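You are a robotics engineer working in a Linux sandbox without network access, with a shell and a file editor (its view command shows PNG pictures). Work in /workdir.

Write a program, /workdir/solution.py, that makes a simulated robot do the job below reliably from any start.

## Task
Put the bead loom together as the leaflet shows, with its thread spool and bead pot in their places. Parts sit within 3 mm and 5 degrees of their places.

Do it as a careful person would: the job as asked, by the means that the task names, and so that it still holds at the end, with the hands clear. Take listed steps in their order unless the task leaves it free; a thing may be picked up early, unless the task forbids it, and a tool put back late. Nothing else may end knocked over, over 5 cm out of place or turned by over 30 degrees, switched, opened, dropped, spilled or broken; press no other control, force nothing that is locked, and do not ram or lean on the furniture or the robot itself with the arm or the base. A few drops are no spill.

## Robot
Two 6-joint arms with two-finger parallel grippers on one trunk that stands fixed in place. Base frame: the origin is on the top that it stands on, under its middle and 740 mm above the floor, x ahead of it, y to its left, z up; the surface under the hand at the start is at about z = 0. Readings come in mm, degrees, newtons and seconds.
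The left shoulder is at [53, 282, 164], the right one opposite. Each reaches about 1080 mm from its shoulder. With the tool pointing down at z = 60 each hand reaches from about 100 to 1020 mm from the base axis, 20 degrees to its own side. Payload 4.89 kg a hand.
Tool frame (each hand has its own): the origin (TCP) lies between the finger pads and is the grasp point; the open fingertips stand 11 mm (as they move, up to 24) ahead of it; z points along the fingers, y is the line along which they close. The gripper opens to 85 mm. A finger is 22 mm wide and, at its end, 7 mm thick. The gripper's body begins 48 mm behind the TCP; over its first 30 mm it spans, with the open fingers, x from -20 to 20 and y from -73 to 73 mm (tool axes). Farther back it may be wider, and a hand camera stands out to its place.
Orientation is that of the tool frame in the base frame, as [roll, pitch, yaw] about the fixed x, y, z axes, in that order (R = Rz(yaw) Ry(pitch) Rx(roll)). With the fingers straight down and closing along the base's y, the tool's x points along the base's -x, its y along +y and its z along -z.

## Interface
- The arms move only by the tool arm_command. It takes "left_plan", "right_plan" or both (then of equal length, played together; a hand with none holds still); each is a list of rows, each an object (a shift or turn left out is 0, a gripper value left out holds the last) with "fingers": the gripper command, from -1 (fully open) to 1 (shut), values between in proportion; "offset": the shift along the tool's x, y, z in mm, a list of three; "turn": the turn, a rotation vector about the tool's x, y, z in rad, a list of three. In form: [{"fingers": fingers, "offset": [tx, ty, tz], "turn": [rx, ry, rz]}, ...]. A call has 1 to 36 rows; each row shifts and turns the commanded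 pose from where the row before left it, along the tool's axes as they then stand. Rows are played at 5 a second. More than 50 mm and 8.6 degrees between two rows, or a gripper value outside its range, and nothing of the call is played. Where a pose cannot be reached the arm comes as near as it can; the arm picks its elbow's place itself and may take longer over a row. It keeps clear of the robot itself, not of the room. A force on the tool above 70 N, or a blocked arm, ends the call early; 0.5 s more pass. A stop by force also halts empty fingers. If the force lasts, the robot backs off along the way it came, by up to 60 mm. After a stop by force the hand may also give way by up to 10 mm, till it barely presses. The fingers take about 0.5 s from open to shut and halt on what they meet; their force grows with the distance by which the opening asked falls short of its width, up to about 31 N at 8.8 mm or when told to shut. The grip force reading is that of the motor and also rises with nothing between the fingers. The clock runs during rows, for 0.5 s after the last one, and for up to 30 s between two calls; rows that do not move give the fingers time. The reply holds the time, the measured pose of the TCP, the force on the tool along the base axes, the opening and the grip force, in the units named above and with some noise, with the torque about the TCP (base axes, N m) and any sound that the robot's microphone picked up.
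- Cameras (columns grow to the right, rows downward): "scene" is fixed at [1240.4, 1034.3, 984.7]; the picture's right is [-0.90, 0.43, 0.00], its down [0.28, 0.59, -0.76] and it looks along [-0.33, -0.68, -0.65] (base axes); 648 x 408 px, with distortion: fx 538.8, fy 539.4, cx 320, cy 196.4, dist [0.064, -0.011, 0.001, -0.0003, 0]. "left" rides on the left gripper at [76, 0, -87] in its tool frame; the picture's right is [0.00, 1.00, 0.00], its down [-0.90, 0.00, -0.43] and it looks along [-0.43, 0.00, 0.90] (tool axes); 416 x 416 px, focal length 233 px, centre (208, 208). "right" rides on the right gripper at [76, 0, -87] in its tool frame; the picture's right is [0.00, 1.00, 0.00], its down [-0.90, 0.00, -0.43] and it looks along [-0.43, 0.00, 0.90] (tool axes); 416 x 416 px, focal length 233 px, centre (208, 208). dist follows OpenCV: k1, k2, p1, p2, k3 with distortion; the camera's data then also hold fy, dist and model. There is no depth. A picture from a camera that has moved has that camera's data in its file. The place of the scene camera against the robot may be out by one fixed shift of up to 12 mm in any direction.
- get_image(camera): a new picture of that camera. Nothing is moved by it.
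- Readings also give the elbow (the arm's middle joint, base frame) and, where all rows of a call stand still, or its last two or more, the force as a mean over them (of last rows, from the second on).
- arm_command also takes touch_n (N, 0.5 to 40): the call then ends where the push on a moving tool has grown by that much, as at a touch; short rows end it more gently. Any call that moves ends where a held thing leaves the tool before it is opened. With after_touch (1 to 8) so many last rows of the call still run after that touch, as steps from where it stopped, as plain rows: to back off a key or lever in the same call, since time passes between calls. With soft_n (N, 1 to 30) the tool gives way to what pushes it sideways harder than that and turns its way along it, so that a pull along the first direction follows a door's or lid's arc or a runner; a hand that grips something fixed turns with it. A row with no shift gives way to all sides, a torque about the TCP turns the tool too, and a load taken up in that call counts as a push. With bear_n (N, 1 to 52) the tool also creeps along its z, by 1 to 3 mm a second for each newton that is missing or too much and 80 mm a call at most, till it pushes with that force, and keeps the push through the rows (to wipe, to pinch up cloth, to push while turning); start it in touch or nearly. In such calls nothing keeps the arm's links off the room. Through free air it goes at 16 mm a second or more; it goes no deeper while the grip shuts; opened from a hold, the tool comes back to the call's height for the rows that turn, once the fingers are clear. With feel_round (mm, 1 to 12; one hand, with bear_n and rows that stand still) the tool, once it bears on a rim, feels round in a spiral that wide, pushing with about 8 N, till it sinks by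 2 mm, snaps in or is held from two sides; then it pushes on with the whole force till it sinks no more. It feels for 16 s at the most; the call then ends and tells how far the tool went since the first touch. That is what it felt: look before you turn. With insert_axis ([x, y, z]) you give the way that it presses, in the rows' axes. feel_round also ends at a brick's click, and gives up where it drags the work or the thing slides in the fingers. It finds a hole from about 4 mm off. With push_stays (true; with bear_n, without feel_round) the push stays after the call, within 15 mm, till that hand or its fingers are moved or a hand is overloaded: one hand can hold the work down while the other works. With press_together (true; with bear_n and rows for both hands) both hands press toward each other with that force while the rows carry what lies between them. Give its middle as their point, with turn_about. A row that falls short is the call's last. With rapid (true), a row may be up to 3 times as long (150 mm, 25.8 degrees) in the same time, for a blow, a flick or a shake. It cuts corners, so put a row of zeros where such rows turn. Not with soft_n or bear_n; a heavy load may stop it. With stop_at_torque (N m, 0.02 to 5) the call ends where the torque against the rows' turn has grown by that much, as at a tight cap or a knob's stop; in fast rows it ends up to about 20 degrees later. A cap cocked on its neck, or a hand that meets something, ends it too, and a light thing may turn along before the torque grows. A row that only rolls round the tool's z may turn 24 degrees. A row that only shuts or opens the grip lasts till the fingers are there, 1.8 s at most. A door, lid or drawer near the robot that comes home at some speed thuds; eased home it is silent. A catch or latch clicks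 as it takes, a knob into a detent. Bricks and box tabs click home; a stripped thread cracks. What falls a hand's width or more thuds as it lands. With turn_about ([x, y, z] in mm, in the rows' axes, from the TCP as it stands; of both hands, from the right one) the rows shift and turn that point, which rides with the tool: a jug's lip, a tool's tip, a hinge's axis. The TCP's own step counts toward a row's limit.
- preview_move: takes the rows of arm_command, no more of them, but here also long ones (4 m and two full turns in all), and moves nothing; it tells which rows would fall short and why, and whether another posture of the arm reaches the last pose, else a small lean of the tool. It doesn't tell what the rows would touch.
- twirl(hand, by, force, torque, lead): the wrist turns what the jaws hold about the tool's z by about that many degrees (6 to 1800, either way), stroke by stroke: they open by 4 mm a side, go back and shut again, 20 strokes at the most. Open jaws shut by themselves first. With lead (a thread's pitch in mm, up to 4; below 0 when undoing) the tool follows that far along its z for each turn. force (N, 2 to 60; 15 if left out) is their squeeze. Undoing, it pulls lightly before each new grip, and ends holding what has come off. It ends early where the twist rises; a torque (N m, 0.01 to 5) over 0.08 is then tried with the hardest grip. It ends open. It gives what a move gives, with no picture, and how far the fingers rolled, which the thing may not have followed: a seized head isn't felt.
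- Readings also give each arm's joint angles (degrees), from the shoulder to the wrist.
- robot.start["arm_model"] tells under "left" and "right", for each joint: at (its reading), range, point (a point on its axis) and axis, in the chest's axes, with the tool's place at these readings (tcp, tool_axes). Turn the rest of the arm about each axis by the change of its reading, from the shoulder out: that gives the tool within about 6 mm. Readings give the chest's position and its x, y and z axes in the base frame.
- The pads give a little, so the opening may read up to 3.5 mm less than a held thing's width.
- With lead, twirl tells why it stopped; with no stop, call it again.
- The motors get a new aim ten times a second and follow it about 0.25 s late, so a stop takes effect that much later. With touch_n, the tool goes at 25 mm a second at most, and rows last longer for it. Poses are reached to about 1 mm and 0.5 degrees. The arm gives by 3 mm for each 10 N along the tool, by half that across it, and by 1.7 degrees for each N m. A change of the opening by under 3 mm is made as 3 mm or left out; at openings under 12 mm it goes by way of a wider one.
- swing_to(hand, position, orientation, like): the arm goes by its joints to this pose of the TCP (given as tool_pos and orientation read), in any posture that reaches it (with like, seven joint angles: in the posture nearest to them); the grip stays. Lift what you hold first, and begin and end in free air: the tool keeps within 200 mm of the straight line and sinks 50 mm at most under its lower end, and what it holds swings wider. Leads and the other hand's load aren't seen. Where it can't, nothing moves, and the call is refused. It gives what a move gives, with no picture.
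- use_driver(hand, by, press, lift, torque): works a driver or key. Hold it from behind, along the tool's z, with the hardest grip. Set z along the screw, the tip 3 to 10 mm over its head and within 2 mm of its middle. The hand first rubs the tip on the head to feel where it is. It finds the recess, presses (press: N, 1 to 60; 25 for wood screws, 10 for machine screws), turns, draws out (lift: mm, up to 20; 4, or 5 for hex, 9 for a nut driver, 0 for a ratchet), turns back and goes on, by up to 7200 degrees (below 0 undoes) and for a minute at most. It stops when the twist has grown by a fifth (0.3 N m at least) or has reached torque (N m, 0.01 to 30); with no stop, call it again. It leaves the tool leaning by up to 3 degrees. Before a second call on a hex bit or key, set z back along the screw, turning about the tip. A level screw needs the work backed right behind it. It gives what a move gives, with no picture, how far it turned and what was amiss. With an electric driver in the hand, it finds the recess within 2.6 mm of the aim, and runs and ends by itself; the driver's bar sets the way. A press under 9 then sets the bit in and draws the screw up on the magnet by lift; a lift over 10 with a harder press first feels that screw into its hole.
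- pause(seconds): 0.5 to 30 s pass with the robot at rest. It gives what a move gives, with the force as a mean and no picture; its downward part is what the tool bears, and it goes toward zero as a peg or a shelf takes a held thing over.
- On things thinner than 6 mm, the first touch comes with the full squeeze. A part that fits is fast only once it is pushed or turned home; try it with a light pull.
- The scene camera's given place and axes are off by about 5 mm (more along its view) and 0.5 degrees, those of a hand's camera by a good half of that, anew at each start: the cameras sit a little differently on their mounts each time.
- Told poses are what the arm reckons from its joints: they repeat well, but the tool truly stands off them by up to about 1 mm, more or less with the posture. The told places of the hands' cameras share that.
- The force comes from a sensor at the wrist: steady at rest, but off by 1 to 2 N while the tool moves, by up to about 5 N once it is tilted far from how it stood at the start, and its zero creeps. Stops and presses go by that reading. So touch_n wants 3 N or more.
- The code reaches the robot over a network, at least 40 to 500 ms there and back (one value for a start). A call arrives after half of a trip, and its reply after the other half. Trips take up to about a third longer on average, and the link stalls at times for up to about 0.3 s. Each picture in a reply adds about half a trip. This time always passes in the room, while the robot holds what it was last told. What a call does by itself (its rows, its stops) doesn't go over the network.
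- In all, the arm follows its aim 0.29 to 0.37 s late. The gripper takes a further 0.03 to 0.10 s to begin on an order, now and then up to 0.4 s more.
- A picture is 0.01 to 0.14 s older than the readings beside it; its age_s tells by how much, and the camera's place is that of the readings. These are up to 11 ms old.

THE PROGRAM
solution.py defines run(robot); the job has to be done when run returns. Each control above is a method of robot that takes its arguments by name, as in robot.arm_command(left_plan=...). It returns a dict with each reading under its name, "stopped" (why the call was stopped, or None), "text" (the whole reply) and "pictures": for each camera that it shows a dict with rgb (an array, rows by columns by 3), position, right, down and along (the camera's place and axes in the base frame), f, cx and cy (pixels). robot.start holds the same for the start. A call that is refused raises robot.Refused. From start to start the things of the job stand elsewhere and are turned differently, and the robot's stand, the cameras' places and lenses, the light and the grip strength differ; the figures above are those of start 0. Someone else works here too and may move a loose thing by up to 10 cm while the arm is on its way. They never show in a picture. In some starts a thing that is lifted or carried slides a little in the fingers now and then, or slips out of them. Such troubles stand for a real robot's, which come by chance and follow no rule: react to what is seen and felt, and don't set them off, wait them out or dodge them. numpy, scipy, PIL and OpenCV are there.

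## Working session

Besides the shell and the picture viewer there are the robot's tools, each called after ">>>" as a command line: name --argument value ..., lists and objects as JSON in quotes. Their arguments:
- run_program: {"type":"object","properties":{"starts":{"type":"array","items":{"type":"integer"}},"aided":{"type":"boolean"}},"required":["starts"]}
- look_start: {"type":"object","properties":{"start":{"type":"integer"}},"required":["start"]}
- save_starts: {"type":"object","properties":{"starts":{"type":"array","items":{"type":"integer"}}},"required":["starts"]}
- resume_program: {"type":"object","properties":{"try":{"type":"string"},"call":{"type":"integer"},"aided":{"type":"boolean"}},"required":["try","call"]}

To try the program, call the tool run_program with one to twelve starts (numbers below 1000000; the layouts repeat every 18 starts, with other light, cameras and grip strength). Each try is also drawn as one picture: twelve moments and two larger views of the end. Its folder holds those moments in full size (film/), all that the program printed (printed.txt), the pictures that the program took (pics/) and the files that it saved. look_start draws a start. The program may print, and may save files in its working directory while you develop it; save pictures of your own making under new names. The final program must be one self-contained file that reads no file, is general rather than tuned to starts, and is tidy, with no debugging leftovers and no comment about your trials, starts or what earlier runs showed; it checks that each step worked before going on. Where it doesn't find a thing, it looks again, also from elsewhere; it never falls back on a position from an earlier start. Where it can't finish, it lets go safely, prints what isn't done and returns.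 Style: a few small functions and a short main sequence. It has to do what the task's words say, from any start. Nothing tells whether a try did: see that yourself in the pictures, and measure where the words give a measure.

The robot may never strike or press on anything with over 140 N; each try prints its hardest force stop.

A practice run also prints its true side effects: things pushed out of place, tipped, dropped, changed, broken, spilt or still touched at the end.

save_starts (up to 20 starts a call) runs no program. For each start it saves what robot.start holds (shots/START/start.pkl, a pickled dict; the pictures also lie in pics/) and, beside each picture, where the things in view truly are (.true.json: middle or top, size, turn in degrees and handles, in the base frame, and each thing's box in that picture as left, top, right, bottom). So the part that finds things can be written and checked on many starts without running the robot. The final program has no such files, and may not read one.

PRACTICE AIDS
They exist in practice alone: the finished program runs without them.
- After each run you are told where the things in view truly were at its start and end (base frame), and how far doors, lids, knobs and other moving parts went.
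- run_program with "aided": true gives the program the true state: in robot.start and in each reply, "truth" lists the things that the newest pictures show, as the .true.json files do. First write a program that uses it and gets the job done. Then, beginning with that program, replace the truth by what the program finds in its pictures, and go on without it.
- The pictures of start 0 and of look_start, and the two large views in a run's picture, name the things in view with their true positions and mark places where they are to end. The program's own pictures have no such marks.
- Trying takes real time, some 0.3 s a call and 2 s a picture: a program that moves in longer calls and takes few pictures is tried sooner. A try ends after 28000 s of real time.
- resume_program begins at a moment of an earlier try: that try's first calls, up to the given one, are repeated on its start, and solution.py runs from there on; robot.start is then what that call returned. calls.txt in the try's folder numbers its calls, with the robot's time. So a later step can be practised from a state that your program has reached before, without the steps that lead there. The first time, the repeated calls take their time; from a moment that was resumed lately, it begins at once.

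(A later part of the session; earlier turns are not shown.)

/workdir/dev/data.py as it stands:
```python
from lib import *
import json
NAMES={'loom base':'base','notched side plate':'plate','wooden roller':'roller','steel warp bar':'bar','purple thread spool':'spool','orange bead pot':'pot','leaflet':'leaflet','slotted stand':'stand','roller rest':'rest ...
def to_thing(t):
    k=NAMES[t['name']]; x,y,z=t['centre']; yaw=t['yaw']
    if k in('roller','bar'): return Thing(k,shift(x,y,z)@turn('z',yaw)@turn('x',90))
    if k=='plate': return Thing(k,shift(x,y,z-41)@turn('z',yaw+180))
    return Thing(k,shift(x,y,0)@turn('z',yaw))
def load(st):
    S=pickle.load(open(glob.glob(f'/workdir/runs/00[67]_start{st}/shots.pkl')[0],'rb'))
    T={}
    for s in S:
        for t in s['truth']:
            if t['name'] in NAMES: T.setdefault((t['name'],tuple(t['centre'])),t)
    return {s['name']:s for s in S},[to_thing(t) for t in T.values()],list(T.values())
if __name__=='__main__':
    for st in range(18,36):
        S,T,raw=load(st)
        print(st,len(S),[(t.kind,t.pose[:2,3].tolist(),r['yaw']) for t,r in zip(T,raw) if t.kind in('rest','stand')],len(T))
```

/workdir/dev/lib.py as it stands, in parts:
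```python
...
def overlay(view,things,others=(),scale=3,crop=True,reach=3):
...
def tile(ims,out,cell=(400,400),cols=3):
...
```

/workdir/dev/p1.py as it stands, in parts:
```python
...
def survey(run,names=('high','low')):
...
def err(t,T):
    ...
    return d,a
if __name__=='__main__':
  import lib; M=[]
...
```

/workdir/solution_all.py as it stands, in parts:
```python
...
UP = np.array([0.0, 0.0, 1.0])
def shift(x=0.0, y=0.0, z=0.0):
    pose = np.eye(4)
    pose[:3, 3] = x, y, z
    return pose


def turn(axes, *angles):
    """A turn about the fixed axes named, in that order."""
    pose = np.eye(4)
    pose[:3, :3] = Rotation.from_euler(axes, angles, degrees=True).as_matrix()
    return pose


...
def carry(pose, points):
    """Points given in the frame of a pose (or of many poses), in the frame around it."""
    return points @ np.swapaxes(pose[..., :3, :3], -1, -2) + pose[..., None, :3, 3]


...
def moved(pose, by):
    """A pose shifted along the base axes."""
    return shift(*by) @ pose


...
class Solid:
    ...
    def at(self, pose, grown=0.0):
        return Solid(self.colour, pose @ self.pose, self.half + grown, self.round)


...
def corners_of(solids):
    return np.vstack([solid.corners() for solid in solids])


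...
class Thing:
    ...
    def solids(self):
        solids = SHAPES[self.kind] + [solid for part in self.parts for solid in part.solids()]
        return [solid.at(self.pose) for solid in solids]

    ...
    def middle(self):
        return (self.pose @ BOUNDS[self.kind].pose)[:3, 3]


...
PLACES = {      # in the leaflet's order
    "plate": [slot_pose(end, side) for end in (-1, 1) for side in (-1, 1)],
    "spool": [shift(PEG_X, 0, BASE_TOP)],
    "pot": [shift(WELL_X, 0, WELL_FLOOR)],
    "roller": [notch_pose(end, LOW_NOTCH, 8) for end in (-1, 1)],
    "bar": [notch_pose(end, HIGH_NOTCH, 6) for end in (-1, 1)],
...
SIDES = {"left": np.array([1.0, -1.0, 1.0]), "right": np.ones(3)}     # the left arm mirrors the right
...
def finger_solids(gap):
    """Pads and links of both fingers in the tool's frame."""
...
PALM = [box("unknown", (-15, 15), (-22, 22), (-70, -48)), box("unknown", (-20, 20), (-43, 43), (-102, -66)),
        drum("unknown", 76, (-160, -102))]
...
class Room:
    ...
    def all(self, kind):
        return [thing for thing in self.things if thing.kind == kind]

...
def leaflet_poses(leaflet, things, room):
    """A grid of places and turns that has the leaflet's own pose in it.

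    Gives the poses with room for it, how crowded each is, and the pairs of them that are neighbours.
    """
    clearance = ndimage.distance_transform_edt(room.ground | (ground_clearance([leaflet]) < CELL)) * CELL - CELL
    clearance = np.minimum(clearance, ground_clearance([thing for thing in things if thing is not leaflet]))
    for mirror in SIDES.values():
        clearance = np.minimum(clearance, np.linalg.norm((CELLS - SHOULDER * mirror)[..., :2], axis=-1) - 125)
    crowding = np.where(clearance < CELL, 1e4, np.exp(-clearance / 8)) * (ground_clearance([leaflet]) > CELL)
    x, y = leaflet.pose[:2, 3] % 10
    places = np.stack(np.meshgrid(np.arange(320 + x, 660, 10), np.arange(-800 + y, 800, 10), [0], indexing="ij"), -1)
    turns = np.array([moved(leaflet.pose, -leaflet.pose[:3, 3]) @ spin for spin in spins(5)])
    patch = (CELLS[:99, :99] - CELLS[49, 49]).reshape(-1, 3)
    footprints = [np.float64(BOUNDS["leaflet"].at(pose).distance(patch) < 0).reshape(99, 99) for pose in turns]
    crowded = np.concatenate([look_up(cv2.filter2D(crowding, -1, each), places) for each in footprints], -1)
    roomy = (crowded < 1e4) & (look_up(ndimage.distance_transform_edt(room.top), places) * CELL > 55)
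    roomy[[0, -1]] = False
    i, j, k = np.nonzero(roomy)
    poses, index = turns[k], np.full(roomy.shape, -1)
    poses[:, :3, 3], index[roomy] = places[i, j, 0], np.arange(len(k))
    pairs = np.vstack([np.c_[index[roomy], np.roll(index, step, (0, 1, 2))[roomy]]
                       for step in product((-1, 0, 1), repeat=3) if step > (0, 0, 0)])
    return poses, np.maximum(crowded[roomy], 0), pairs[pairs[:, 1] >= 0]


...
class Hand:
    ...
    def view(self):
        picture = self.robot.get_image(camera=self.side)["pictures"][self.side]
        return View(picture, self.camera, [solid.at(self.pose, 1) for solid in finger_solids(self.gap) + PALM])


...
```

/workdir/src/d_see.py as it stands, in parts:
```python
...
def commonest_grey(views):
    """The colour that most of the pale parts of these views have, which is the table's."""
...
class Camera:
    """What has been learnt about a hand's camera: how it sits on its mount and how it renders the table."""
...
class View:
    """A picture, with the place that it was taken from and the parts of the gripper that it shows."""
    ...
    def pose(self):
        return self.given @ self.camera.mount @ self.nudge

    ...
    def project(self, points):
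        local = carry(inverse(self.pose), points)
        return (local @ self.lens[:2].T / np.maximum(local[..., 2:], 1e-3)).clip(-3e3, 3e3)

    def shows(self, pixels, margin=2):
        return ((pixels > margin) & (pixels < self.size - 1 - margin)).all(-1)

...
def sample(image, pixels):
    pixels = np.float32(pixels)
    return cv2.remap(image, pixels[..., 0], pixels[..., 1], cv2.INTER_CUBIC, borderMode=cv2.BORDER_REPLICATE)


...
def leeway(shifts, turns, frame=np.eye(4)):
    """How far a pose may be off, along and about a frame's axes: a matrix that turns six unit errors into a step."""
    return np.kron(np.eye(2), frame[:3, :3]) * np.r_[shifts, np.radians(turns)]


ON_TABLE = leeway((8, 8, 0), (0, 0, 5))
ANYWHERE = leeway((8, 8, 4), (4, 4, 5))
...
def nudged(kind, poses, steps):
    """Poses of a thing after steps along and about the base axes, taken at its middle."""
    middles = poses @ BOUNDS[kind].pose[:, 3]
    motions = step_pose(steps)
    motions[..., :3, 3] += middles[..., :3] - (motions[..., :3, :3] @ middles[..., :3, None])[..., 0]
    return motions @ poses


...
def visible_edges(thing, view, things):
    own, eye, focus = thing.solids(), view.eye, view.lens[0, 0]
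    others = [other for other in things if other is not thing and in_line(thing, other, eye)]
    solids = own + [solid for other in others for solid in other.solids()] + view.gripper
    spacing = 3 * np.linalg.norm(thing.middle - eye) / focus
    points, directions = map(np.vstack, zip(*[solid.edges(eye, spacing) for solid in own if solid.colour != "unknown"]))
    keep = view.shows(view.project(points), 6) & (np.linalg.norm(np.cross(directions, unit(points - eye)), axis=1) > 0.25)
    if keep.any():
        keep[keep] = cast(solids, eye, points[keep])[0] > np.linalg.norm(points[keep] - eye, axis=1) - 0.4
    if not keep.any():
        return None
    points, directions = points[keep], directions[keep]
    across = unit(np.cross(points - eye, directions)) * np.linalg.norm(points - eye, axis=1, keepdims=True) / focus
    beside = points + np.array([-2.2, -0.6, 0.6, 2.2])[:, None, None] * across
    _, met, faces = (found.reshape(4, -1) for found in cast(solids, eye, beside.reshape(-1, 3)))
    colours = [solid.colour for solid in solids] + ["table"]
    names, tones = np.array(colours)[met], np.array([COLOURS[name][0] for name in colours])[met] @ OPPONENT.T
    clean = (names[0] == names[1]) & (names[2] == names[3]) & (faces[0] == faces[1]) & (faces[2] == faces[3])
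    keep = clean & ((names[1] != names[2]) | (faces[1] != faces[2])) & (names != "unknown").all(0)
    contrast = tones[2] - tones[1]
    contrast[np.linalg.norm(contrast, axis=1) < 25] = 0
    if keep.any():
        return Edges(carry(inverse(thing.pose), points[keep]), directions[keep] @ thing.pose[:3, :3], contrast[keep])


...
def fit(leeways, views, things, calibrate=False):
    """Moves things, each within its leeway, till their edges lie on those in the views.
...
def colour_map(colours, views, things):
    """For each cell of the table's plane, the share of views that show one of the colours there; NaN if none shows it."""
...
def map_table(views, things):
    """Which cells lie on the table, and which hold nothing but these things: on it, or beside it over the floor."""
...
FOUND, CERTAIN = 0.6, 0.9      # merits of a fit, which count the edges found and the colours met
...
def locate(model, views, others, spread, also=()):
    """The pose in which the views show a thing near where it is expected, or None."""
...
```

```bash
cd /workdir; cat > dev/rp.py <<'E'
# replay helpers for runs of the real program
import sys,time; sys.path.insert(0,'/workdir/dev')
from data import *
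import lib
np.set_printoptions(precision=1,suppress=True,linewidth=170)
def load_run(run):
    d=glob.glob(f'/workdir/runs/{run}')[0]
    return pickle.load(open(d+'/shots.pkl','rb')),pickle.load(open(d+'/events.pkl','rb'))
def views_of(shots,fresh=False,cams=None):
    cams=cams or {h:Camera() for h in SIDES}
    V=[View(s['pic'],cams[s['hand']],[x.at(s['T'],1) for x in finger_solids(s['gap'])+PALM]) for s in shots]
    for h,c in cams.items():
        own=[s for s in shots if s['hand']==h]
        if not own: continue
        if fresh or own[-1]['grey'] is None: c.grey=commonest_grey([v for v in V if v.camera is c])
        else: c.grey,c.mount=own[-1]['grey'],own[-1]['mount']
    return V
def truth_of(shots):
    T={}
    for s in shots:
        for t in s['truth'] or []:
            if t['name'] in NAMES: T.setdefault((t['name'],tuple(np.round(t['centre'],0))),t)
    return [to_thing(t) for t in T.values()],list(T.values())
def mapim(m): return np.uint8(m[::-1,::-1]*255)
E
python3 - <<'E'
import sys; sys.path.insert(0,'dev')
from rp import *
S,E=load_run('013_start67')
V=views_of(S[:14],True)
top=map_table(V,[])[0]
sh=np.nan_to_num(colour_map(["table","card"],V,[]),nan=.5)
ims=[v.rgb[:,:,::-1] for v in V]+[cv2.cvtColor(mapim(top),8),cv2.cvtColor(mapim(sh),8)]
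tile(ims,'v/a.png',(300,300),4)
print([v.camera.grey for v in V[::7]])
E
```

```text
[array([210., 201., 188.]), array([189., 189., 181.])]
```

View /workdir/v/a.png

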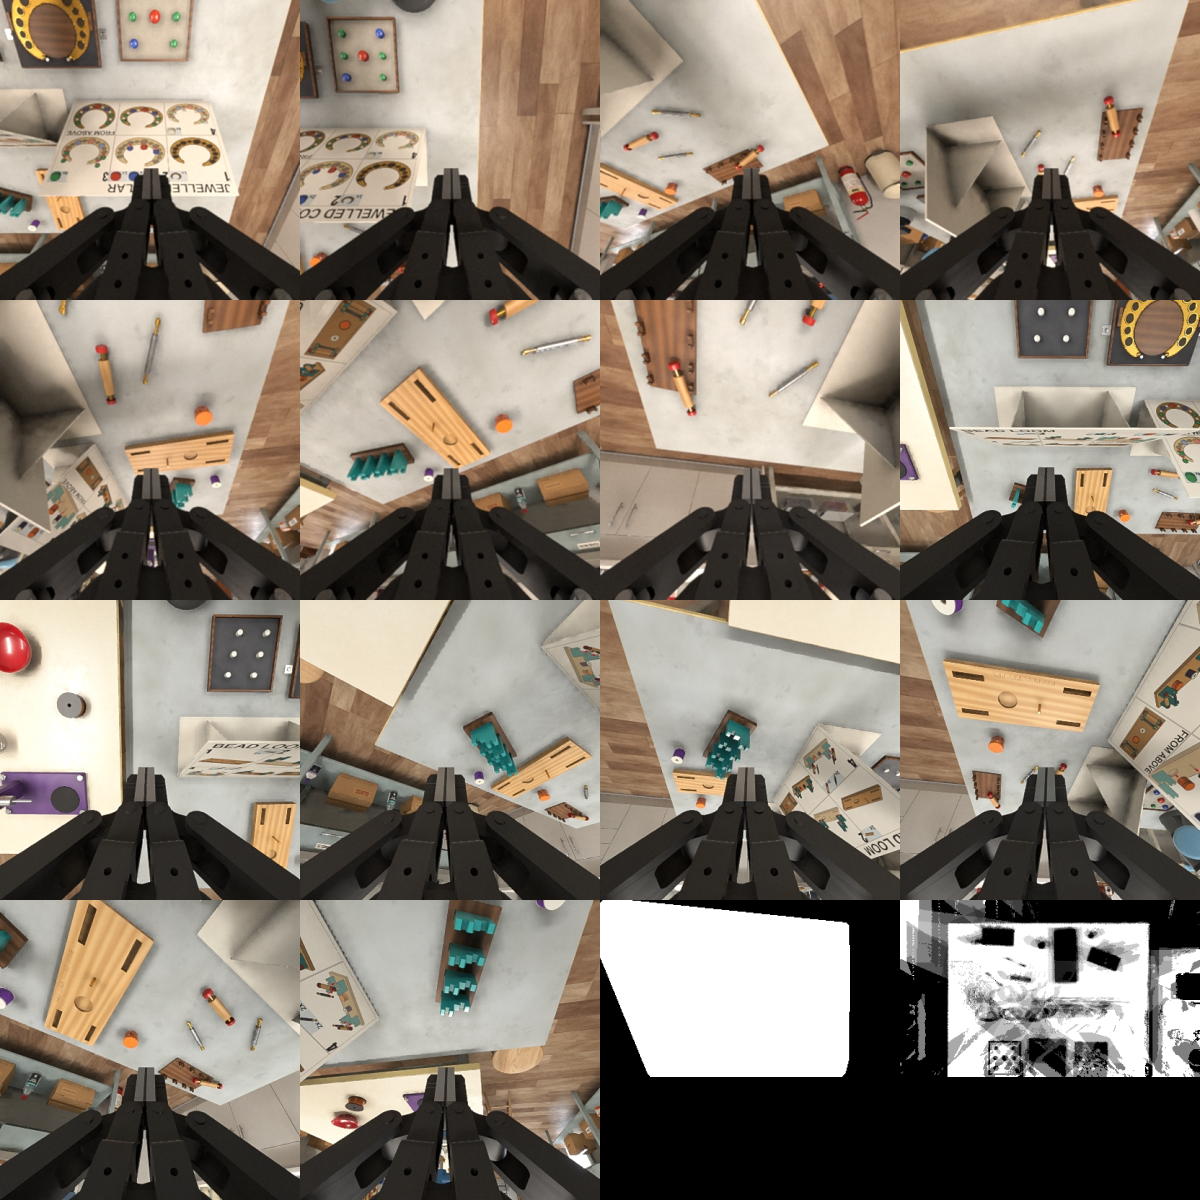

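```bash
cd /workdir; grep -E "PLAN|SETBACK|leaflet:[^ ]*!!|pinch|shoved" runs/013_start66/log.txt | sed 's/array//g; s/np.float64//; s/ rest:.*//' | cut -c1-230 | head -40; python3 - <<'E'
import sys; sys.path.insert(0,'dev')
from rp import *
S,E=load_run('013_start66')
last=None
for k,s in enumerate(S):
    for t in s['truth']:
        if t['name']=='leaflet' and t['centre'][1]>0:
            d=(np.round(t['centre']).tolist(),round(t['yaw']),t['tilt'])
            if d!=last: print(k,d); last=d
E
```

```text
  84 ==== PLAN plate ('right', (0.3), ([ 889. , -317.9,    5. ]), ([756.2, -38.4,   8. ]), ([-0.,  0., -1.]), ([ 0.,  0., -1.])) []
 118 ==== PLAN plate ('right', (0.3), ([ 909.6, -276.8,    5. ]), ([839.1, -44.4,   8. ]), ([-0.,  0., -1.]), ([ 0.,  0., -1.])) []
 142 ==== PLAN plate ('right', (2.5), ([ 948.3, -193.2,    5. ]), ([770.8, 185. ,   8. ]), ([ 0.3, -0.1, -0.9]), ([ 0. ,  0.3, -0.9])) []
 200 ==== PLAN plate ('right', (0.3), ([ 927.8, -234.4,    5. ]), ([ 780., -390.,    0.]), ([ 0.2, -0.1, -1. ]), ([ 0.2, -0.1, -1. ])) []
 228 ==== PLAN plate ('right', (6.7), ([ 777.8, -389.7,    4.5]), ([846.7, 181.8,   8. ]), ([-0.1, -0.5, -0.9]), ([ 0.5, -0. , -0.9])) [('left', ([403.1, 495.5])), ('right', ([ 413.1, -407.9]))]
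 234 AUDIT before pinch leaflet:-0.2,0.5,0.0/-0.0
 249 AUDIT shoved leaflet:-42.6,-22.9,0.0/0.6t4!!
 252 ==== PLAN plate ('right', (6.7), ([ 777.8, -389.7,    4.5]), ([846.7, 181.8,   8. ]), ([-0.1, -0.5, -0.9]), ([ 0.5, -0. , -0.9])) [('right', ([ 413.1, -407.9]))]
 257 AUDIT before pinch leaflet:0.5,4.4,0.0/0.0
 270 AUDIT shoved leaflet:6.3,0.0,0.0/-0.2!!
 272 ==== PLAN plate ('right', (6.8), ([ 777.8, -389.7,    4.5]), ([846.7, 181.8,   8. ]), ([-0.1, -0.5, -0.9]), ([ 0.5, -0. , -0.9])) []
 309 ==== PLAN spool ('left', (0.3), ([ 750.5, -194.4,    0. ]), ([794.4,  36.4,  20. ]), ([ 0.1, -0.1, -1. ]), ([ 0.1, -0.2, -1. ])) []
 336 ==== PLAN pot ('left', (0.0), ([742.2, 323. ,   0. ]), ([801.5, 107.4,  12. ]), ([-0.,  0., -1.]), ([ 0.,  0., -1.])) []
 362 ==== PLAN roller ('left', (1.7), ([895.1, 501.2,  11.5]), ([791.6, -54.3,  56. ]), ([-0. ,  0.2, -1. ]), ([ 0.2, -0. , -1. ])) []
 387 ==== PLAN roller ('left', (2.9), ([996.2, 140.5,  11.5]), ([806.1, 196.2,  56. ]), ([ 0.3, -0.2, -0.9]), ([ 0.3, -0.2, -0.9])) []
 395 SETBACK the roller slipped out of the fingers
 437 AUDIT survey base:-0.6,0.3,0.0/-0.2 leaflet:-41.7,-9.0,0.0/-0.4t2!! leaflet:-1.6,0.4,0.0/0.0
 440 ==== PLAN roller ('left', (2.9), ([996. , 139.5,  12. ]), ([805.4, 197.1,  56. ]), ([ 0.3, -0.2, -0.9]), ([ 0.3, -0.2, -0.9])) []
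 473 ==== PLAN bar ('left', (4.1), ([741.3, 263.2,   6. ]), ([793. , -24.1,  82.5]), ([ 0.2,  0. , -1. ]), ([ 0.2, -0. , -1. ])) []
 500 ==== PLAN bar ('left', (6.0), ([801.9, 428.1,   4.3]), ([803.8, 166.8,  82.5]), ([-0., -0., -1.]), ([ 0., -0., -1.])) []
 509 SETBACK the bar slipped out of the fingers
 548 AUDIT survey base:-0.7,-0.0,0.0/-0.2 leaflet:-6.5,-2.7,0.0/-0.3t2!! leaflet:-0.8,0.2,0.0/0.1
 552 ==== PLAN bar ('left', (4.1), ([788.8, 424. ,   6.2]), ([803.6, 166.3,  82.5]), ([-0.,  0., -1.]), ([ 0., -0., -1.])) []
 585 AUDIT before pinch leaflet:2.8,0.3,0.0/-0.2
 596 AUDIT shoved leaflet:1.6,6.1,0.0/-0.2!!
 601 SETBACK the leaflet is not where it was
 650 AUDIT before pinch leaflet:-38.2,-14.8,0.0/0.3t2!!
 653 AUDIT before pinch leaflet:-65.0,-22.9,0.0/0.4t2!!
 656 AUDIT before pinch leaflet:-92.3,-28.7,0.0/0.4t2!!
 659 AUDIT before pinch leaflet:-81.3,-27.2,0.0/0.4t3!!
 663 AUDIT before pinch leaflet:-85.0,-21.2,0.0/0.2t2!!
 676 AUDIT shoved leaflet:-1.5,77.6,0.0/-0.2!!
 718 AUDIT survey base:-0.7,0.1,0.0/-0.2 leaflet:-0.5,-1.3,0.0/179.7!! leaflet:-2.0,1.6,0.0/-0.2
 728 SETBACK the leaflet is not where it was
 769 AUDIT survey base:-0.9,0.1,0.0/-0.2 leaflet:-0.7,1.4,0.0/179.7!! leaflet:-1.9,0.9,0.0/-0.1
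 778 SETBACK the leaflet is not where it was
 820 AUDIT survey base:-0.5,-0.3,0.0/-0.2 leaflet:-0.7,0.1,0.0/179.8!! leaflet:-3.2,1.6,0.0/-0.2
 829 SETBACK the leaflet is not where it was
 870 AUDIT survey base:-0.9,-0.0,0.0/-0.2 leaflet:-0.7,0.9,0.0/179.8!! leaflet:-3.5,1.6,0.0/-0.2
 878 SETBACK the leaflet is not where it was
0 ([554.0, 285.0, 133.0], -90, 0)
31 ([415.0, 515.0, 140.0], 15, 4)
32 ([419.0, 511.0, 139.0], 15, 2)
91 ([419.0, 512.0, 139.0], 15, 2)
92 ([421.0, 514.0, 139.0], 15, 2)
106 ([422.0, 518.0, 139.0], 14, 2)
107 ([423.0, 524.0, 139.0], 13, 2)
108 ([422.0, 531.0, 139.0], 12, 3)
109 ([426.0, 526.0, 139.0], 12, 2)
110 ([561.0, 205.0, 133.0], -89, 0)
```

```bash
cd /workdir; python3 - <<'E'
import sys; sys.path.insert(0,'dev')
from rp import *
S,E=load_run('013_start66')
e=[x for x in E if x['tag']=='survey'][0]
V=views_of(S[:15])[:14]
def ortho(vs,sc=1):
    X,Y=np.meshgrid(np.arange(1200,100,-2.),np.arange(900,-900,-2.),indexing='ij'); P=np.stack([X,Y,0*X],-1)
    acc=[]
    for v in vs:
        px=v.project(P); im=np.float32(sample(v.rgb,px)); im[~v.shows(px)|(px[...,1]>230)]=np.nan; acc.append(im)
    return np.uint8(np.nan_to_num(np.nanmedian(acc,0)))[:,:,::-1].copy()
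o=ortho(V[:2]+V[7:9])
def px(p): return np.int32(np.c_[(900-p[:,1])/2,(1200-p[:,0])/2])
g=cv2.resize(mapim(e['ground']),None,fx=2.5,fy=2.5,interpolation=0)
for c in cv2.findContours(g,cv2.RETR_LIST,cv2.CHAIN_APPROX_NONE)[0]: cv2.polylines(o,[c],True,(0,0,255))
for p,c in((shift(403,495.5)@turn('z',15),(0,255,0)),(shift(419,511)@turn('z',15),(255,0,0))):
    cv2.polylines(o,[px(carry(p,np.array([[-210,-96.5,0],[210,-96.5,0],[210,96.5,0],[-210,96.5,0]])))],True,c)
ims=[o[:,:550]]+[S[k]['pic']['rgb'][:,:,::-1] for k in(31,91,107)]
tile(ims,'v/a.png',(550,550),2)
E
grep -n -A14 "234 AUDIT before pinch" runs/013_start66/log.txt | cut -c1-220
```

```text
318: 234 AUDIT before pinch leaflet:-0.2,0.5,0.0/-0.0
319- 235 left 303.9 6 {} [618.6 285.9 279.9] 45.2 [-1.6, 0.5, -1.2] 
320- 236 left 307.4 13 {'touch_n': 4} [596.  286.1 241.2] 45.2 [-1.6, 0.5, -0.7] 
321- 236 left 309.1 2 {} [596.5 286.  241. ] 2.9 [-0.3, 0.4, 1.6] 
322- 238 left 311.3 7 {} [596.1 286.  252.4] 2.9 [-2.1, 0.6, -4.0] 
323- 243 left 319.4 36 {} [393.  539.2 257.7] 3.6 [13.5, 11.8, 6.1] 
324- 245 left 321.0 11 {'touch_n': 5} [393.8 541.  256.3] 3.1 [2.1, 3.7, -1.7] stopped in row 4 (left hand): the force on the tool changed by as much as was asked; the commanded pose now li
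325- 246 left 322.9 2 {} [393.5 541.1 256.1] 44.7 [-1.2, -0.5, 0.7] 
326- 248 left 326.1 12 {} [378.5 578.2 329.9] 44.7 [-0.2, -0.6, 0.7] 
327- 248 shot 31
328- 248     fit leaflet [407.4 501.4 124. ] 0.57 [0.2] False
329- 248     fit leaflet [372.4 492.1 124. ] 0.64 [0.2] False
330- 248     fit leaflet [434.6 509.  124. ] 0.56 [0.2] False
331- 248     fit leaflet [401.  499.9 124. ] 0.44 [0.3] False
332- 248     fit leaflet [367.1 490.4 124. ] 0.54 [0.2] False<stdin>:11: RuntimeWarning: All-NaN slice encountered
```

View /workdir/v/a.png

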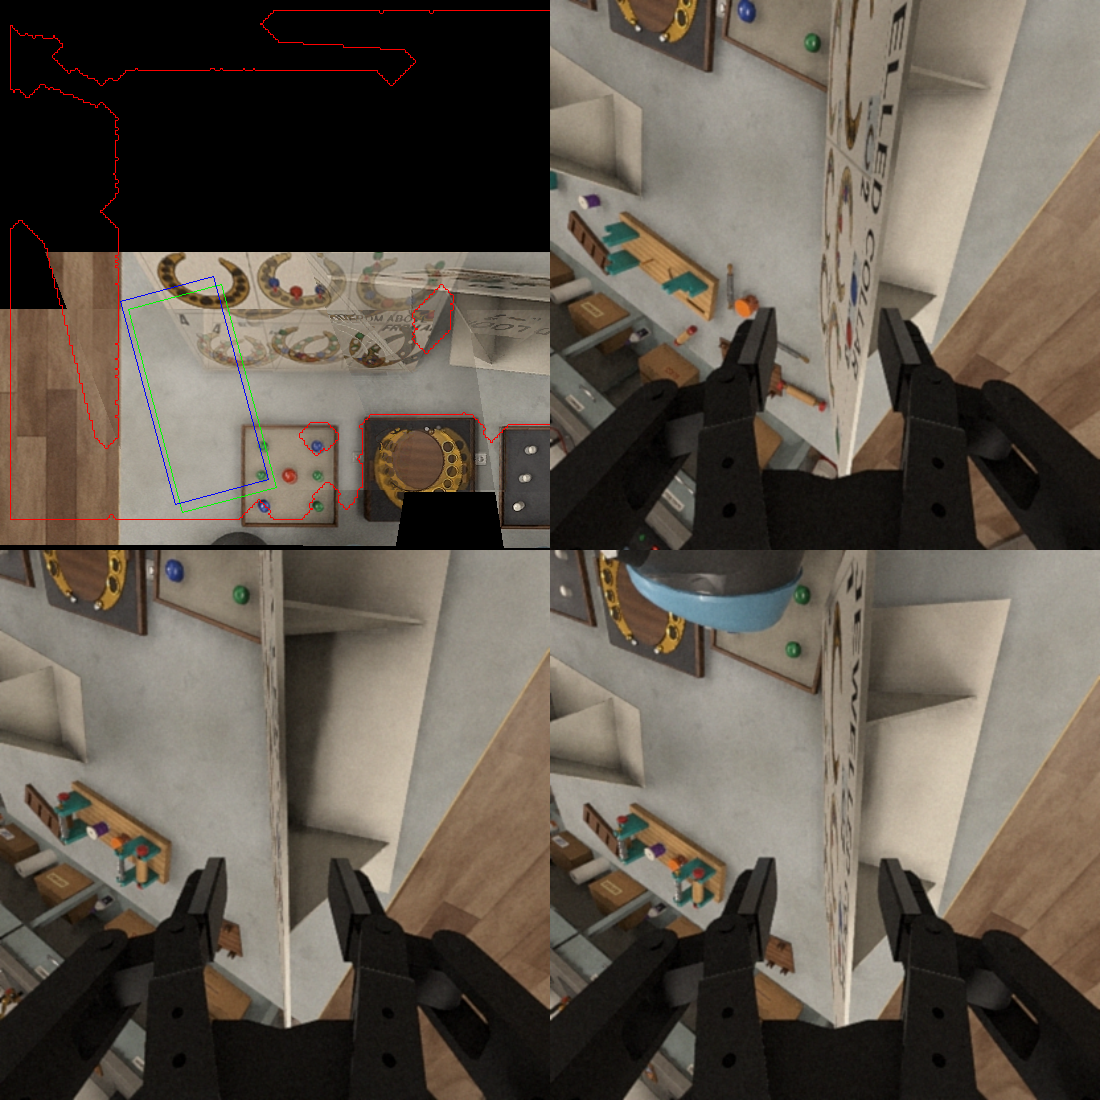

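```bash
cd /workdir; python3 - <<'E'
import sys; sys.path.insert(0,'dev')
from rp import *
ims=[]
for run in ('013_start66','013_start67'):
    S,E=load_run(run)
    n=0
    for e in E:
        if e['which'] and e['things'][e['which'][0]][0]=='pot' and n<(4 if run[-1]=='6' else 8):
            n+=1
            s=S[e['shot']-1]; v=views_of([s])[0]
            things=[Thing(*t) for t in e['things']]; p=things[e['which'][0]]
            im=overlay(v,[p],things,3,crop=False); c=np.int32(v.project(p.middle[None])[0]*3)
            im=im[max(c[1]-200,0):c[1]+200,max(c[0]-200,0):c[0]+200].copy()
            cv2.putText(im,e['tag']+str(e['shot']-1),(3,14),0,.5,(0,255,255),1); ims.append(im)
            print(run,e['tag'],e['shot']-1,s['gap'],[(t['centre'],t['size'],t['tilt']) for t in s['truth'] if 'pot' in t['name']], s['held'] and s['held'][1][:3,3])
tile(ims,'v/a.png',(330,330),4)
E
```

```text
013_start66 before grip 42 55.6 [([743.0, 323.0, 18.0], [40.0, 40.0, 35.0], 0)] None
013_start66 aiming 43 40.0 [([798.0, 105.0, 62.0], [40.0, 40.0, 35.0], 1)] [ 0.   0.  38.7]
013_start66 aiming 44 40.0 [([801.0, 107.0, 68.0], [40.0, 40.0, 35.0], 1)] [ 4.1  0.1 64.5]
013_start66 released 45 56.4 [([801.0, 106.0, 30.0], [40.0, 40.0, 35.0], 0)] None
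013_start67 before grip 60 56.6 [([923.0, 51.0, 18.0], [40.0, 40.0, 35.0], 0)] None
013_start67 before grip 101 56.2 [([923.0, 51.0, 18.0], [40.0, 40.0, 35.0], 0)] None
013_start67 aiming 102 39.8 [([887.0, -95.0, 57.0], [40.0, 40.0, 35.0], 0)] [-8.9  0.  37.1]
013_start67 aiming 103 39.8 [([885.0, -93.0, 44.0], [40.0, 40.0, 35.0], 0)] [-8.9  0.  37.1]
013_start67 aiming 104 39.8 [([882.0, -90.0, 50.0], [40.0, 40.0, 35.0], 3)] [-5.5  1.4 36.2]
013_start67 aiming 105 39.8 [([885.0, -90.0, 42.0], [40.0, 40.0, 35.0], 2)] [-5.5  1.4 36.2]
013_start67 aiming 106 39.8 [([881.0, -90.0, 45.0], [40.0, 40.0, 35.0], 2)] [-3.1  1.9 31.6]
013_start67 aiming 107 39.8 [([883.0, -86.0, 41.0], [40.0, 40.0, 35.0], 2)] [-3.1  1.9 31.6]
```

View /workdir/v/a.png

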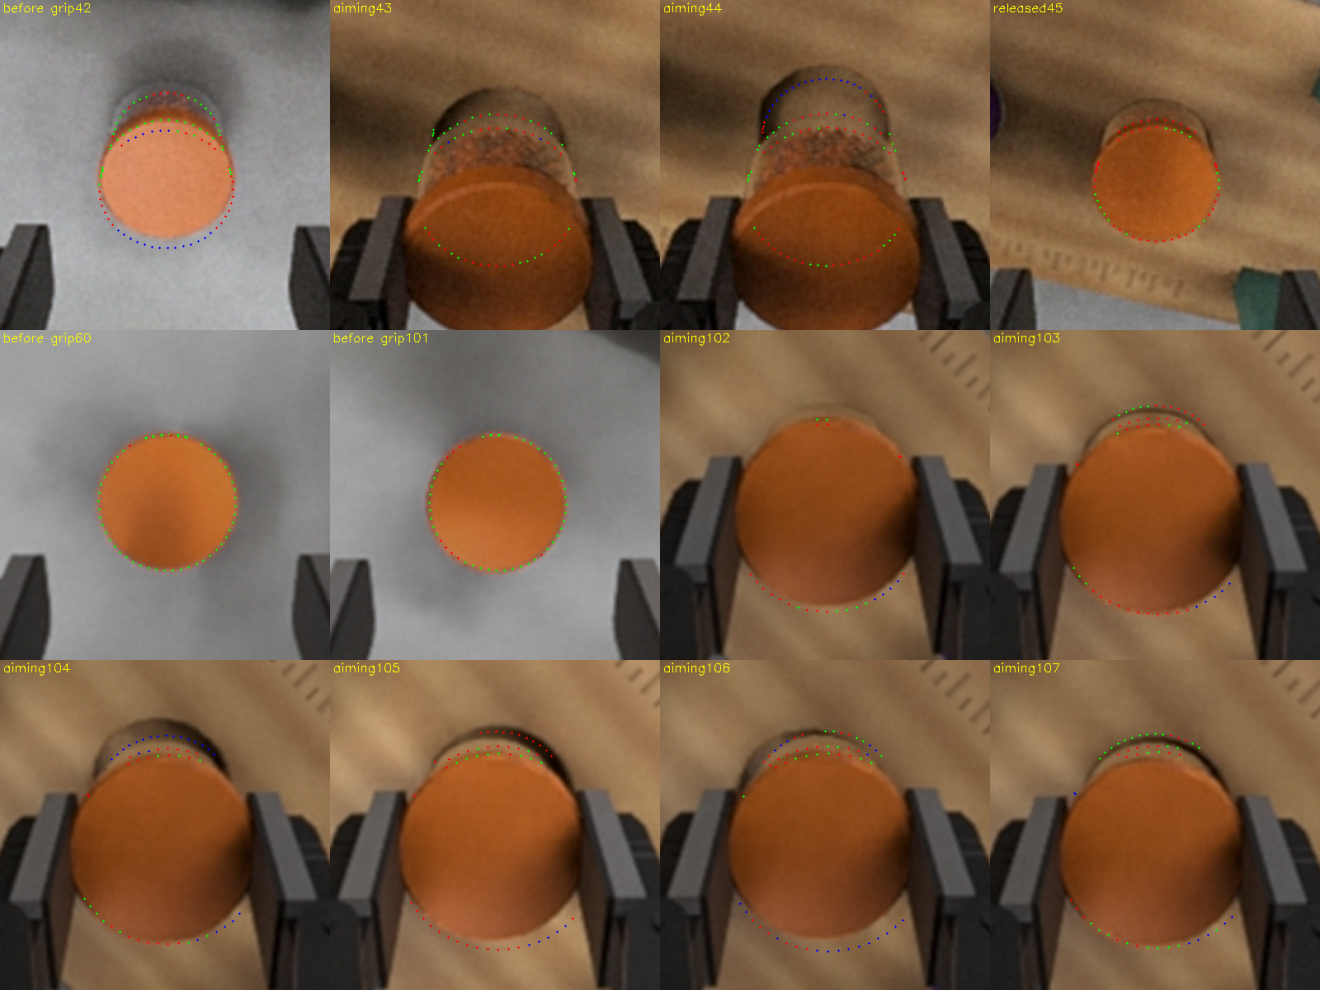

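```bash
cd /workdir; ls runs | tr '\n' ' '; cat > dev/b1.py <<'E'
# close-up benchmark: old aided runs (011, 012) and runs of the real program
import sys; sys.path.insert(0,'/workdir/dev')
from rp import *
from collections import defaultdict
import p1
M=[]; lib.note=lambda *a: M.append(a) if a[0] in('  find','  locate') else None
def collect():
    C=[]
    for d in sorted(glob.glob('/workdir/runs/01[12]_*')):
        run=d.split('/')[-1]
        if not os.path.exists(d+'/shots.pkl'): continue
        try: S,cams,V,T=p1.survey(run,('ov',) if run[2]=='1' else ('high','low'))
        except Exception as e: print(run,e); continue
        for _ in 'ab': fit({t:ON_TABLE*.01 for t in T if t.kind in('base','rest','spool')},V,T,True)
        for s in S:
            tag=[t for t in('pre','lifted','above','near','after') if s['name'].startswith(t)]
            if not tag or s['hand']=='scene': continue
            tag=tag[0]; kind=s['name'][len(tag):]
            if kind not in PLACES or tag=='lifted': continue
            C.append(dict(s,mount=cams[s['hand']].mount,grey=cams[s['hand']].grey,kind=kind,tag={'above':'held','near':'held'}.get(tag,tag),run=run))
    for d in sorted(glob.glob('/workdir/runs/01[3-9]_*')):
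        run=d.split('/')[-1]; S,E=load_run(run)
        for e in E:
            tag={'before grip':'pre','aiming':'held','released':'after'}.get(e['tag'])
            if tag and e['which'] and S[e['shot']-1]['truth']: C.append(dict(S[e['shot']-1],kind=e['things'][e['which'][0]][0],tag=tag,run=run))
    pickle.dump(C,open('/tmp/closeups.pkl','wb')); print(len(C))
def cases(kinds,tags):
    for n,s in enumerate(pickle.load(open('/tmp/closeups.pkl','rb'))):
        if s['kind'] not in kinds or s['tag'] not in tags: continue
        raw=[t for t in s['truth'] if t['name'] in NAMES]; TT=[]
        for r in raw:
            t=to_thing(r)
            if t.kind in('pot','spool'): t.pose[2,3]=r['centre'][2]-r['size'][2]/2
            t.tilt=r['tilt'] if t.kind not in('roller','bar') else 0; TT.append(t)
        c=[t for t in TT if t.kind==s['kind']]
        if not c: continue
        tip=(s['T']@shift(0,0,55*(s['tag']!='held')))[:3,3]
        t=min(c,key=lambda t:np.linalg.norm(t.middle-tip))
        if np.linalg.norm(t.middle-tip)>45 or t.tilt>3: continue
        yield n,s,views_of([s])[0],t,[x for x in TT if x is not t]
if __name__=='__main__':
  if sys.argv[1]=='collect': collect(); sys.exit()
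  R=defaultdict(list); IM=[]
  for n,s,v,t,O in cases(sys.argv[1].split(','),sys.argv[2].split(',')):
    rng=np.random.default_rng(n); m=Thing(t.kind,t.pose)
    if s['tag']=='held':
        if s['gap']<3: continue
        m.pose=moved(m.pose,s['T'][:3,0]*rng.normal()*1.0+UP*rng.choice([0,0,5,12]))
        sp=lib.hold_leeway(s['T']) if hasattr(lib,'hold_leeway') else None
        if sp is None: sp=leeway((0.4,1.2,0.4),(0.4,0.8,0.4),s['T']); sp[:,2]=np.r_[7*UP,0,0,0]
    else:
        flat=abs(corners_of(t.solids())[:,2].min())<.6; sp=ON_TABLE if flat else ANYWHERE
        m.pose=nudged(t.kind,m.pose,sp@rng.normal(size=6)*(.35 if s['tag']=='pre' else .15))
    locate(m,[v],O,sp); _,_,merit,pose=M[-1]; f=Thing(t.kind,pose); d,a=p1.err(f,[t])
    R[t.kind,s['tag']].append((merit,np.hypot(*d[:2]),abs(d[2]),a))
    if np.linalg.norm(d)>4.5 or a>6 or merit<FOUND:
        im=overlay(v,[f],O,2); cv2.putText(im,'%d %s %.0f:%.0f,%.0f/%.0f'%(n,s['tag'],100*merit,np.hypot(*d[:2]),d[2],a),(3,14),0,.45,(0,255,255),1); IM.append(im)
  for k in sorted(R):
    r=np.array(R[k]); print('%-7s%-6s n%3d'%(*k,len(r)),'merit min/med %.2f %.2f'%(r[:,0].min(),np.median(r[:,0])),*['| %s %.1f %.1f %.1f'%(l,*np.percentile(r[:,i],[50,90,100])) for i,l in((1,'xy'),(2,'z'),(3,'a'))])
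  if IM: tile(IM[:24],'/workdir/v/%s.png'%(sys.argv[3] if len(sys.argv)>3 else 'a'),(250,250),6)
E
export OMP_NUM_THREADS=1; time python3 dev/b1.py collect; (python3 dev/b1.py pot,spool,roller,bar pre,held,after a > /tmp/o1 & python3 dev/b1.py plate pre,held,after b > /tmp/o2; wait); cat /tmp/o1 /tmp/o2
```

```text
002_start1 003_start4 004_start4 005_start4 006_start18 006_start19 006_start20 006_start21 006_start22 006_start23 006_start24 006_start25 006_start26 006_start27 006_start28 006_start29 007_start30 007_start31 007_start32 007_start33 007_start34 007_start35 008_start4 009_start4 010_start4 011_start36 011_start37 011_start38 011_start39 011_start41 011_start42 012_start41 012_start42 012_start58 012_start61 012_start62 012_start63 012_start64 012_start65 013_start66 013_start67 347
bar    after  n 15 merit min/med 0.71 0.88 | xy 1.3 2.6 2.8 | z 1.1 2.6 2.8 | a 1.3 2.3 2.7
bar    held   n 30 merit min/med 0.52 0.86 | xy 1.3 2.3 2.9 | z 0.7 2.5 4.4 | a 0.6 1.5 5.9
bar    pre    n 17 merit min/med 0.50 0.82 | xy 1.4 3.5 6.0 | z 0.0 0.8 2.1 | a 0.4 1.0 3.8
pot    after  n 12 merit min/med 0.70 0.91 | xy 2.5 4.3 5.3 | z 1.8 5.1 6.3 | a 1.6 3.9 5.6
pot    held   n 23 merit min/med 0.35 0.64 | xy 2.5 4.1 4.5 | z 4.3 13.3 21.5 | a 0.8 1.9 2.0
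pot    pre    n 15 merit min/med 0.69 0.89 | xy 2.2 3.7 5.0 | z 0.0 1.9 2.1 | a 0.0 3.8 7.3
roller after  n 12 merit min/med 0.84 0.92 | xy 1.5 3.2 4.4 | z 1.2 2.4 2.4 | a 0.6 1.1 1.4
roller held   n 26 merit min/med 0.41 0.78 | xy 1.2 2.3 4.2 | z 1.2 4.3 9.7 | a 0.5 1.9 3.2
roller pre    n 16 merit min/med 0.92 0.98 | xy 1.8 3.0 3.7 | z 0.0 1.1 3.2 | a 0.3 0.7 0.8
spool  after  n  8 merit min/med 0.92 1.06 | xy 1.6 2.6 3.0 | z 1.5 2.4 2.8 | a 0.6 0.9 1.3
spool  held   n 16 merit min/med 0.90 0.96 | xy 1.1 1.4 1.7 | z 0.8 1.5 2.8 | a 0.3 0.6 1.2
spool  pre    n  8 merit min/med 0.90 1.02 | xy 1.7 3.8 4.0 | z 0.0 0.0 0.0 | a 0.0 0.0 0.0
plate  after  n 33 merit min/med 0.65 0.98 | xy 2.1 4.1 6.7 | z 1.3 3.5 6.1 | a 1.1 3.2 9.9
plate  held   n 65 merit min/med 0.28 0.92 | xy 1.1 2.0 2.6 | z 1.1 7.5 15.6 | a 0.7 2.5 3.7
plate  pre    n 33 merit min/med 0.66 1.03 | xy 1.9 4.6 7.4 | z 1.4 3.2 9.8 | a 1.5 4.6 7.8
real	0m24.155s
user	0m22.671s
sys	0m1.444s
```

```bash
cd /workdir; cp -r src /tmp/src_ctx4; python3 - <<'E'
import re
p='src/d_see.py'; s=open(p).read()
s=s.replace('''    own, eye, focus = thing.solids(), view.eye, view.lens[0, 0]
''','''    own, eye, focus = [solid for solid in thing.solids() if solid.colour != "glass"], view.eye, view.lens[0, 0]
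''')
open(p,'w').write(s)
E
cat > dev/b.sh <<'E'
export OMP_NUM_THREADS=1
(python3 dev/b1.py pot,spool,roller,bar pre,held,after a > /tmp/o1 & python3 dev/b1.py plate pre,held,after b > /tmp/o2; wait); cat /tmp/o1 /tmp/o2
E
export OMP_NUM_THREADS=1; python3 dev/b1.py pot pre,held,after
python3 - <<'E'
p='src/d_see.py'; s=open(p).read()
s=s.replace('''    clean = (names[0] == names[1]) & (names[2] == names[3]) & (faces[0] == faces[1]) & (faces[2] == faces[3])
    keep = clean & ((names[1] != names[2]) | (faces[1] != faces[2])) & (names != "unknown").all(0)
''','''    clean = (names[0] == names[1]) & (names[2] == names[3]) & (names != "unknown").all(0)
    crease = (faces[0] == faces[1]) & (faces[1] != faces[2]) & (faces[2] == faces[3])
    keep = clean & ((names[1] != names[2]) | crease)
''')
open(p,'w').write(s)
E
bash dev/b.sh
```

```text
pot    after  n 12 merit min/med 0.74 0.94 | xy 3.0 3.9 5.5 | z 1.9 5.5 5.9 | a 2.6 5.7 7.4
pot    held   n 23 merit min/med 0.37 0.77 | xy 1.7 2.8 4.6 | z 1.9 6.2 21.2 | a 1.0 2.0 3.7
pot    pre    n 15 merit min/med 0.89 0.95 | xy 2.0 3.6 4.0 | z 0.0 1.4 2.0 | a 0.0 3.7 7.6
bar    after  n 15 merit min/med 0.70 0.88 | xy 1.4 2.7 3.8 | z 1.1 2.9 4.7 | a 1.0 1.9 3.1
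bar    held   n 30 merit min/med 0.53 0.88 | xy 1.3 2.3 3.3 | z 0.8 2.9 4.5 | a 0.9 1.6 5.7
bar    pre    n 17 merit min/med 0.59 0.83 | xy 1.5 2.8 6.6 | z 0.0 0.1 4.0 | a 0.4 1.5 3.8
pot    after  n 12 merit min/med 0.82 0.93 | xy 2.6 4.3 5.3 | z 2.6 6.2 7.2 | a 2.6 7.0 9.7
pot    held   n 23 merit min/med 0.37 0.79 | xy 2.0 3.3 4.6 | z 1.9 6.2 21.2 | a 0.6 2.0 2.6
pot    pre    n 15 merit min/med 0.89 0.96 | xy 2.1 3.7 4.1 | z 0.0 1.9 2.2 | a 0.0 6.2 7.8
roller after  n 12 merit min/med 0.87 0.92 | xy 1.5 3.0 3.4 | z 1.1 2.4 6.3 | a 0.9 1.9 2.4
roller held   n 26 merit min/med 0.62 0.78 | xy 1.3 2.3 4.3 | z 1.1 3.1 5.8 | a 0.6 1.8 5.0
roller pre    n 16 merit min/med 0.93 0.98 | xy 1.8 3.0 3.6 | z 0.0 0.8 2.5 | a 0.3 0.7 1.0
spool  after  n  8 merit min/med 0.92 1.06 | xy 1.7 2.8 2.8 | z 2.0 2.5 2.8 | a 0.4 2.7 3.1
spool  held   n 16 merit min/med 0.89 0.97 | xy 1.2 1.4 1.7 | z 0.5 1.4 1.5 | a 0.3 0.5 0.7
spool  pre    n  8 merit min/med 0.93 1.02 | xy 1.4 3.9 4.0 | z 0.0 0.0 0.0 | a 0.0 0.0 0.0
plate  after  n 33 merit min/med 0.68 0.98 | xy 2.1 4.4 9.9 | z 1.3 3.7 7.5 | a 1.1 3.7 12.5
plate  held   n 65 merit min/med 0.28 0.92 | xy 1.1 2.0 2.6 | z 1.0 7.5 15.6 | a 0.7 2.5 3.7
plate  pre    n 33 merit min/med 0.75 1.04 | xy 2.0 3.7 5.7 | z 1.3 2.8 6.1 | a 1.7 6.0 10.6
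```

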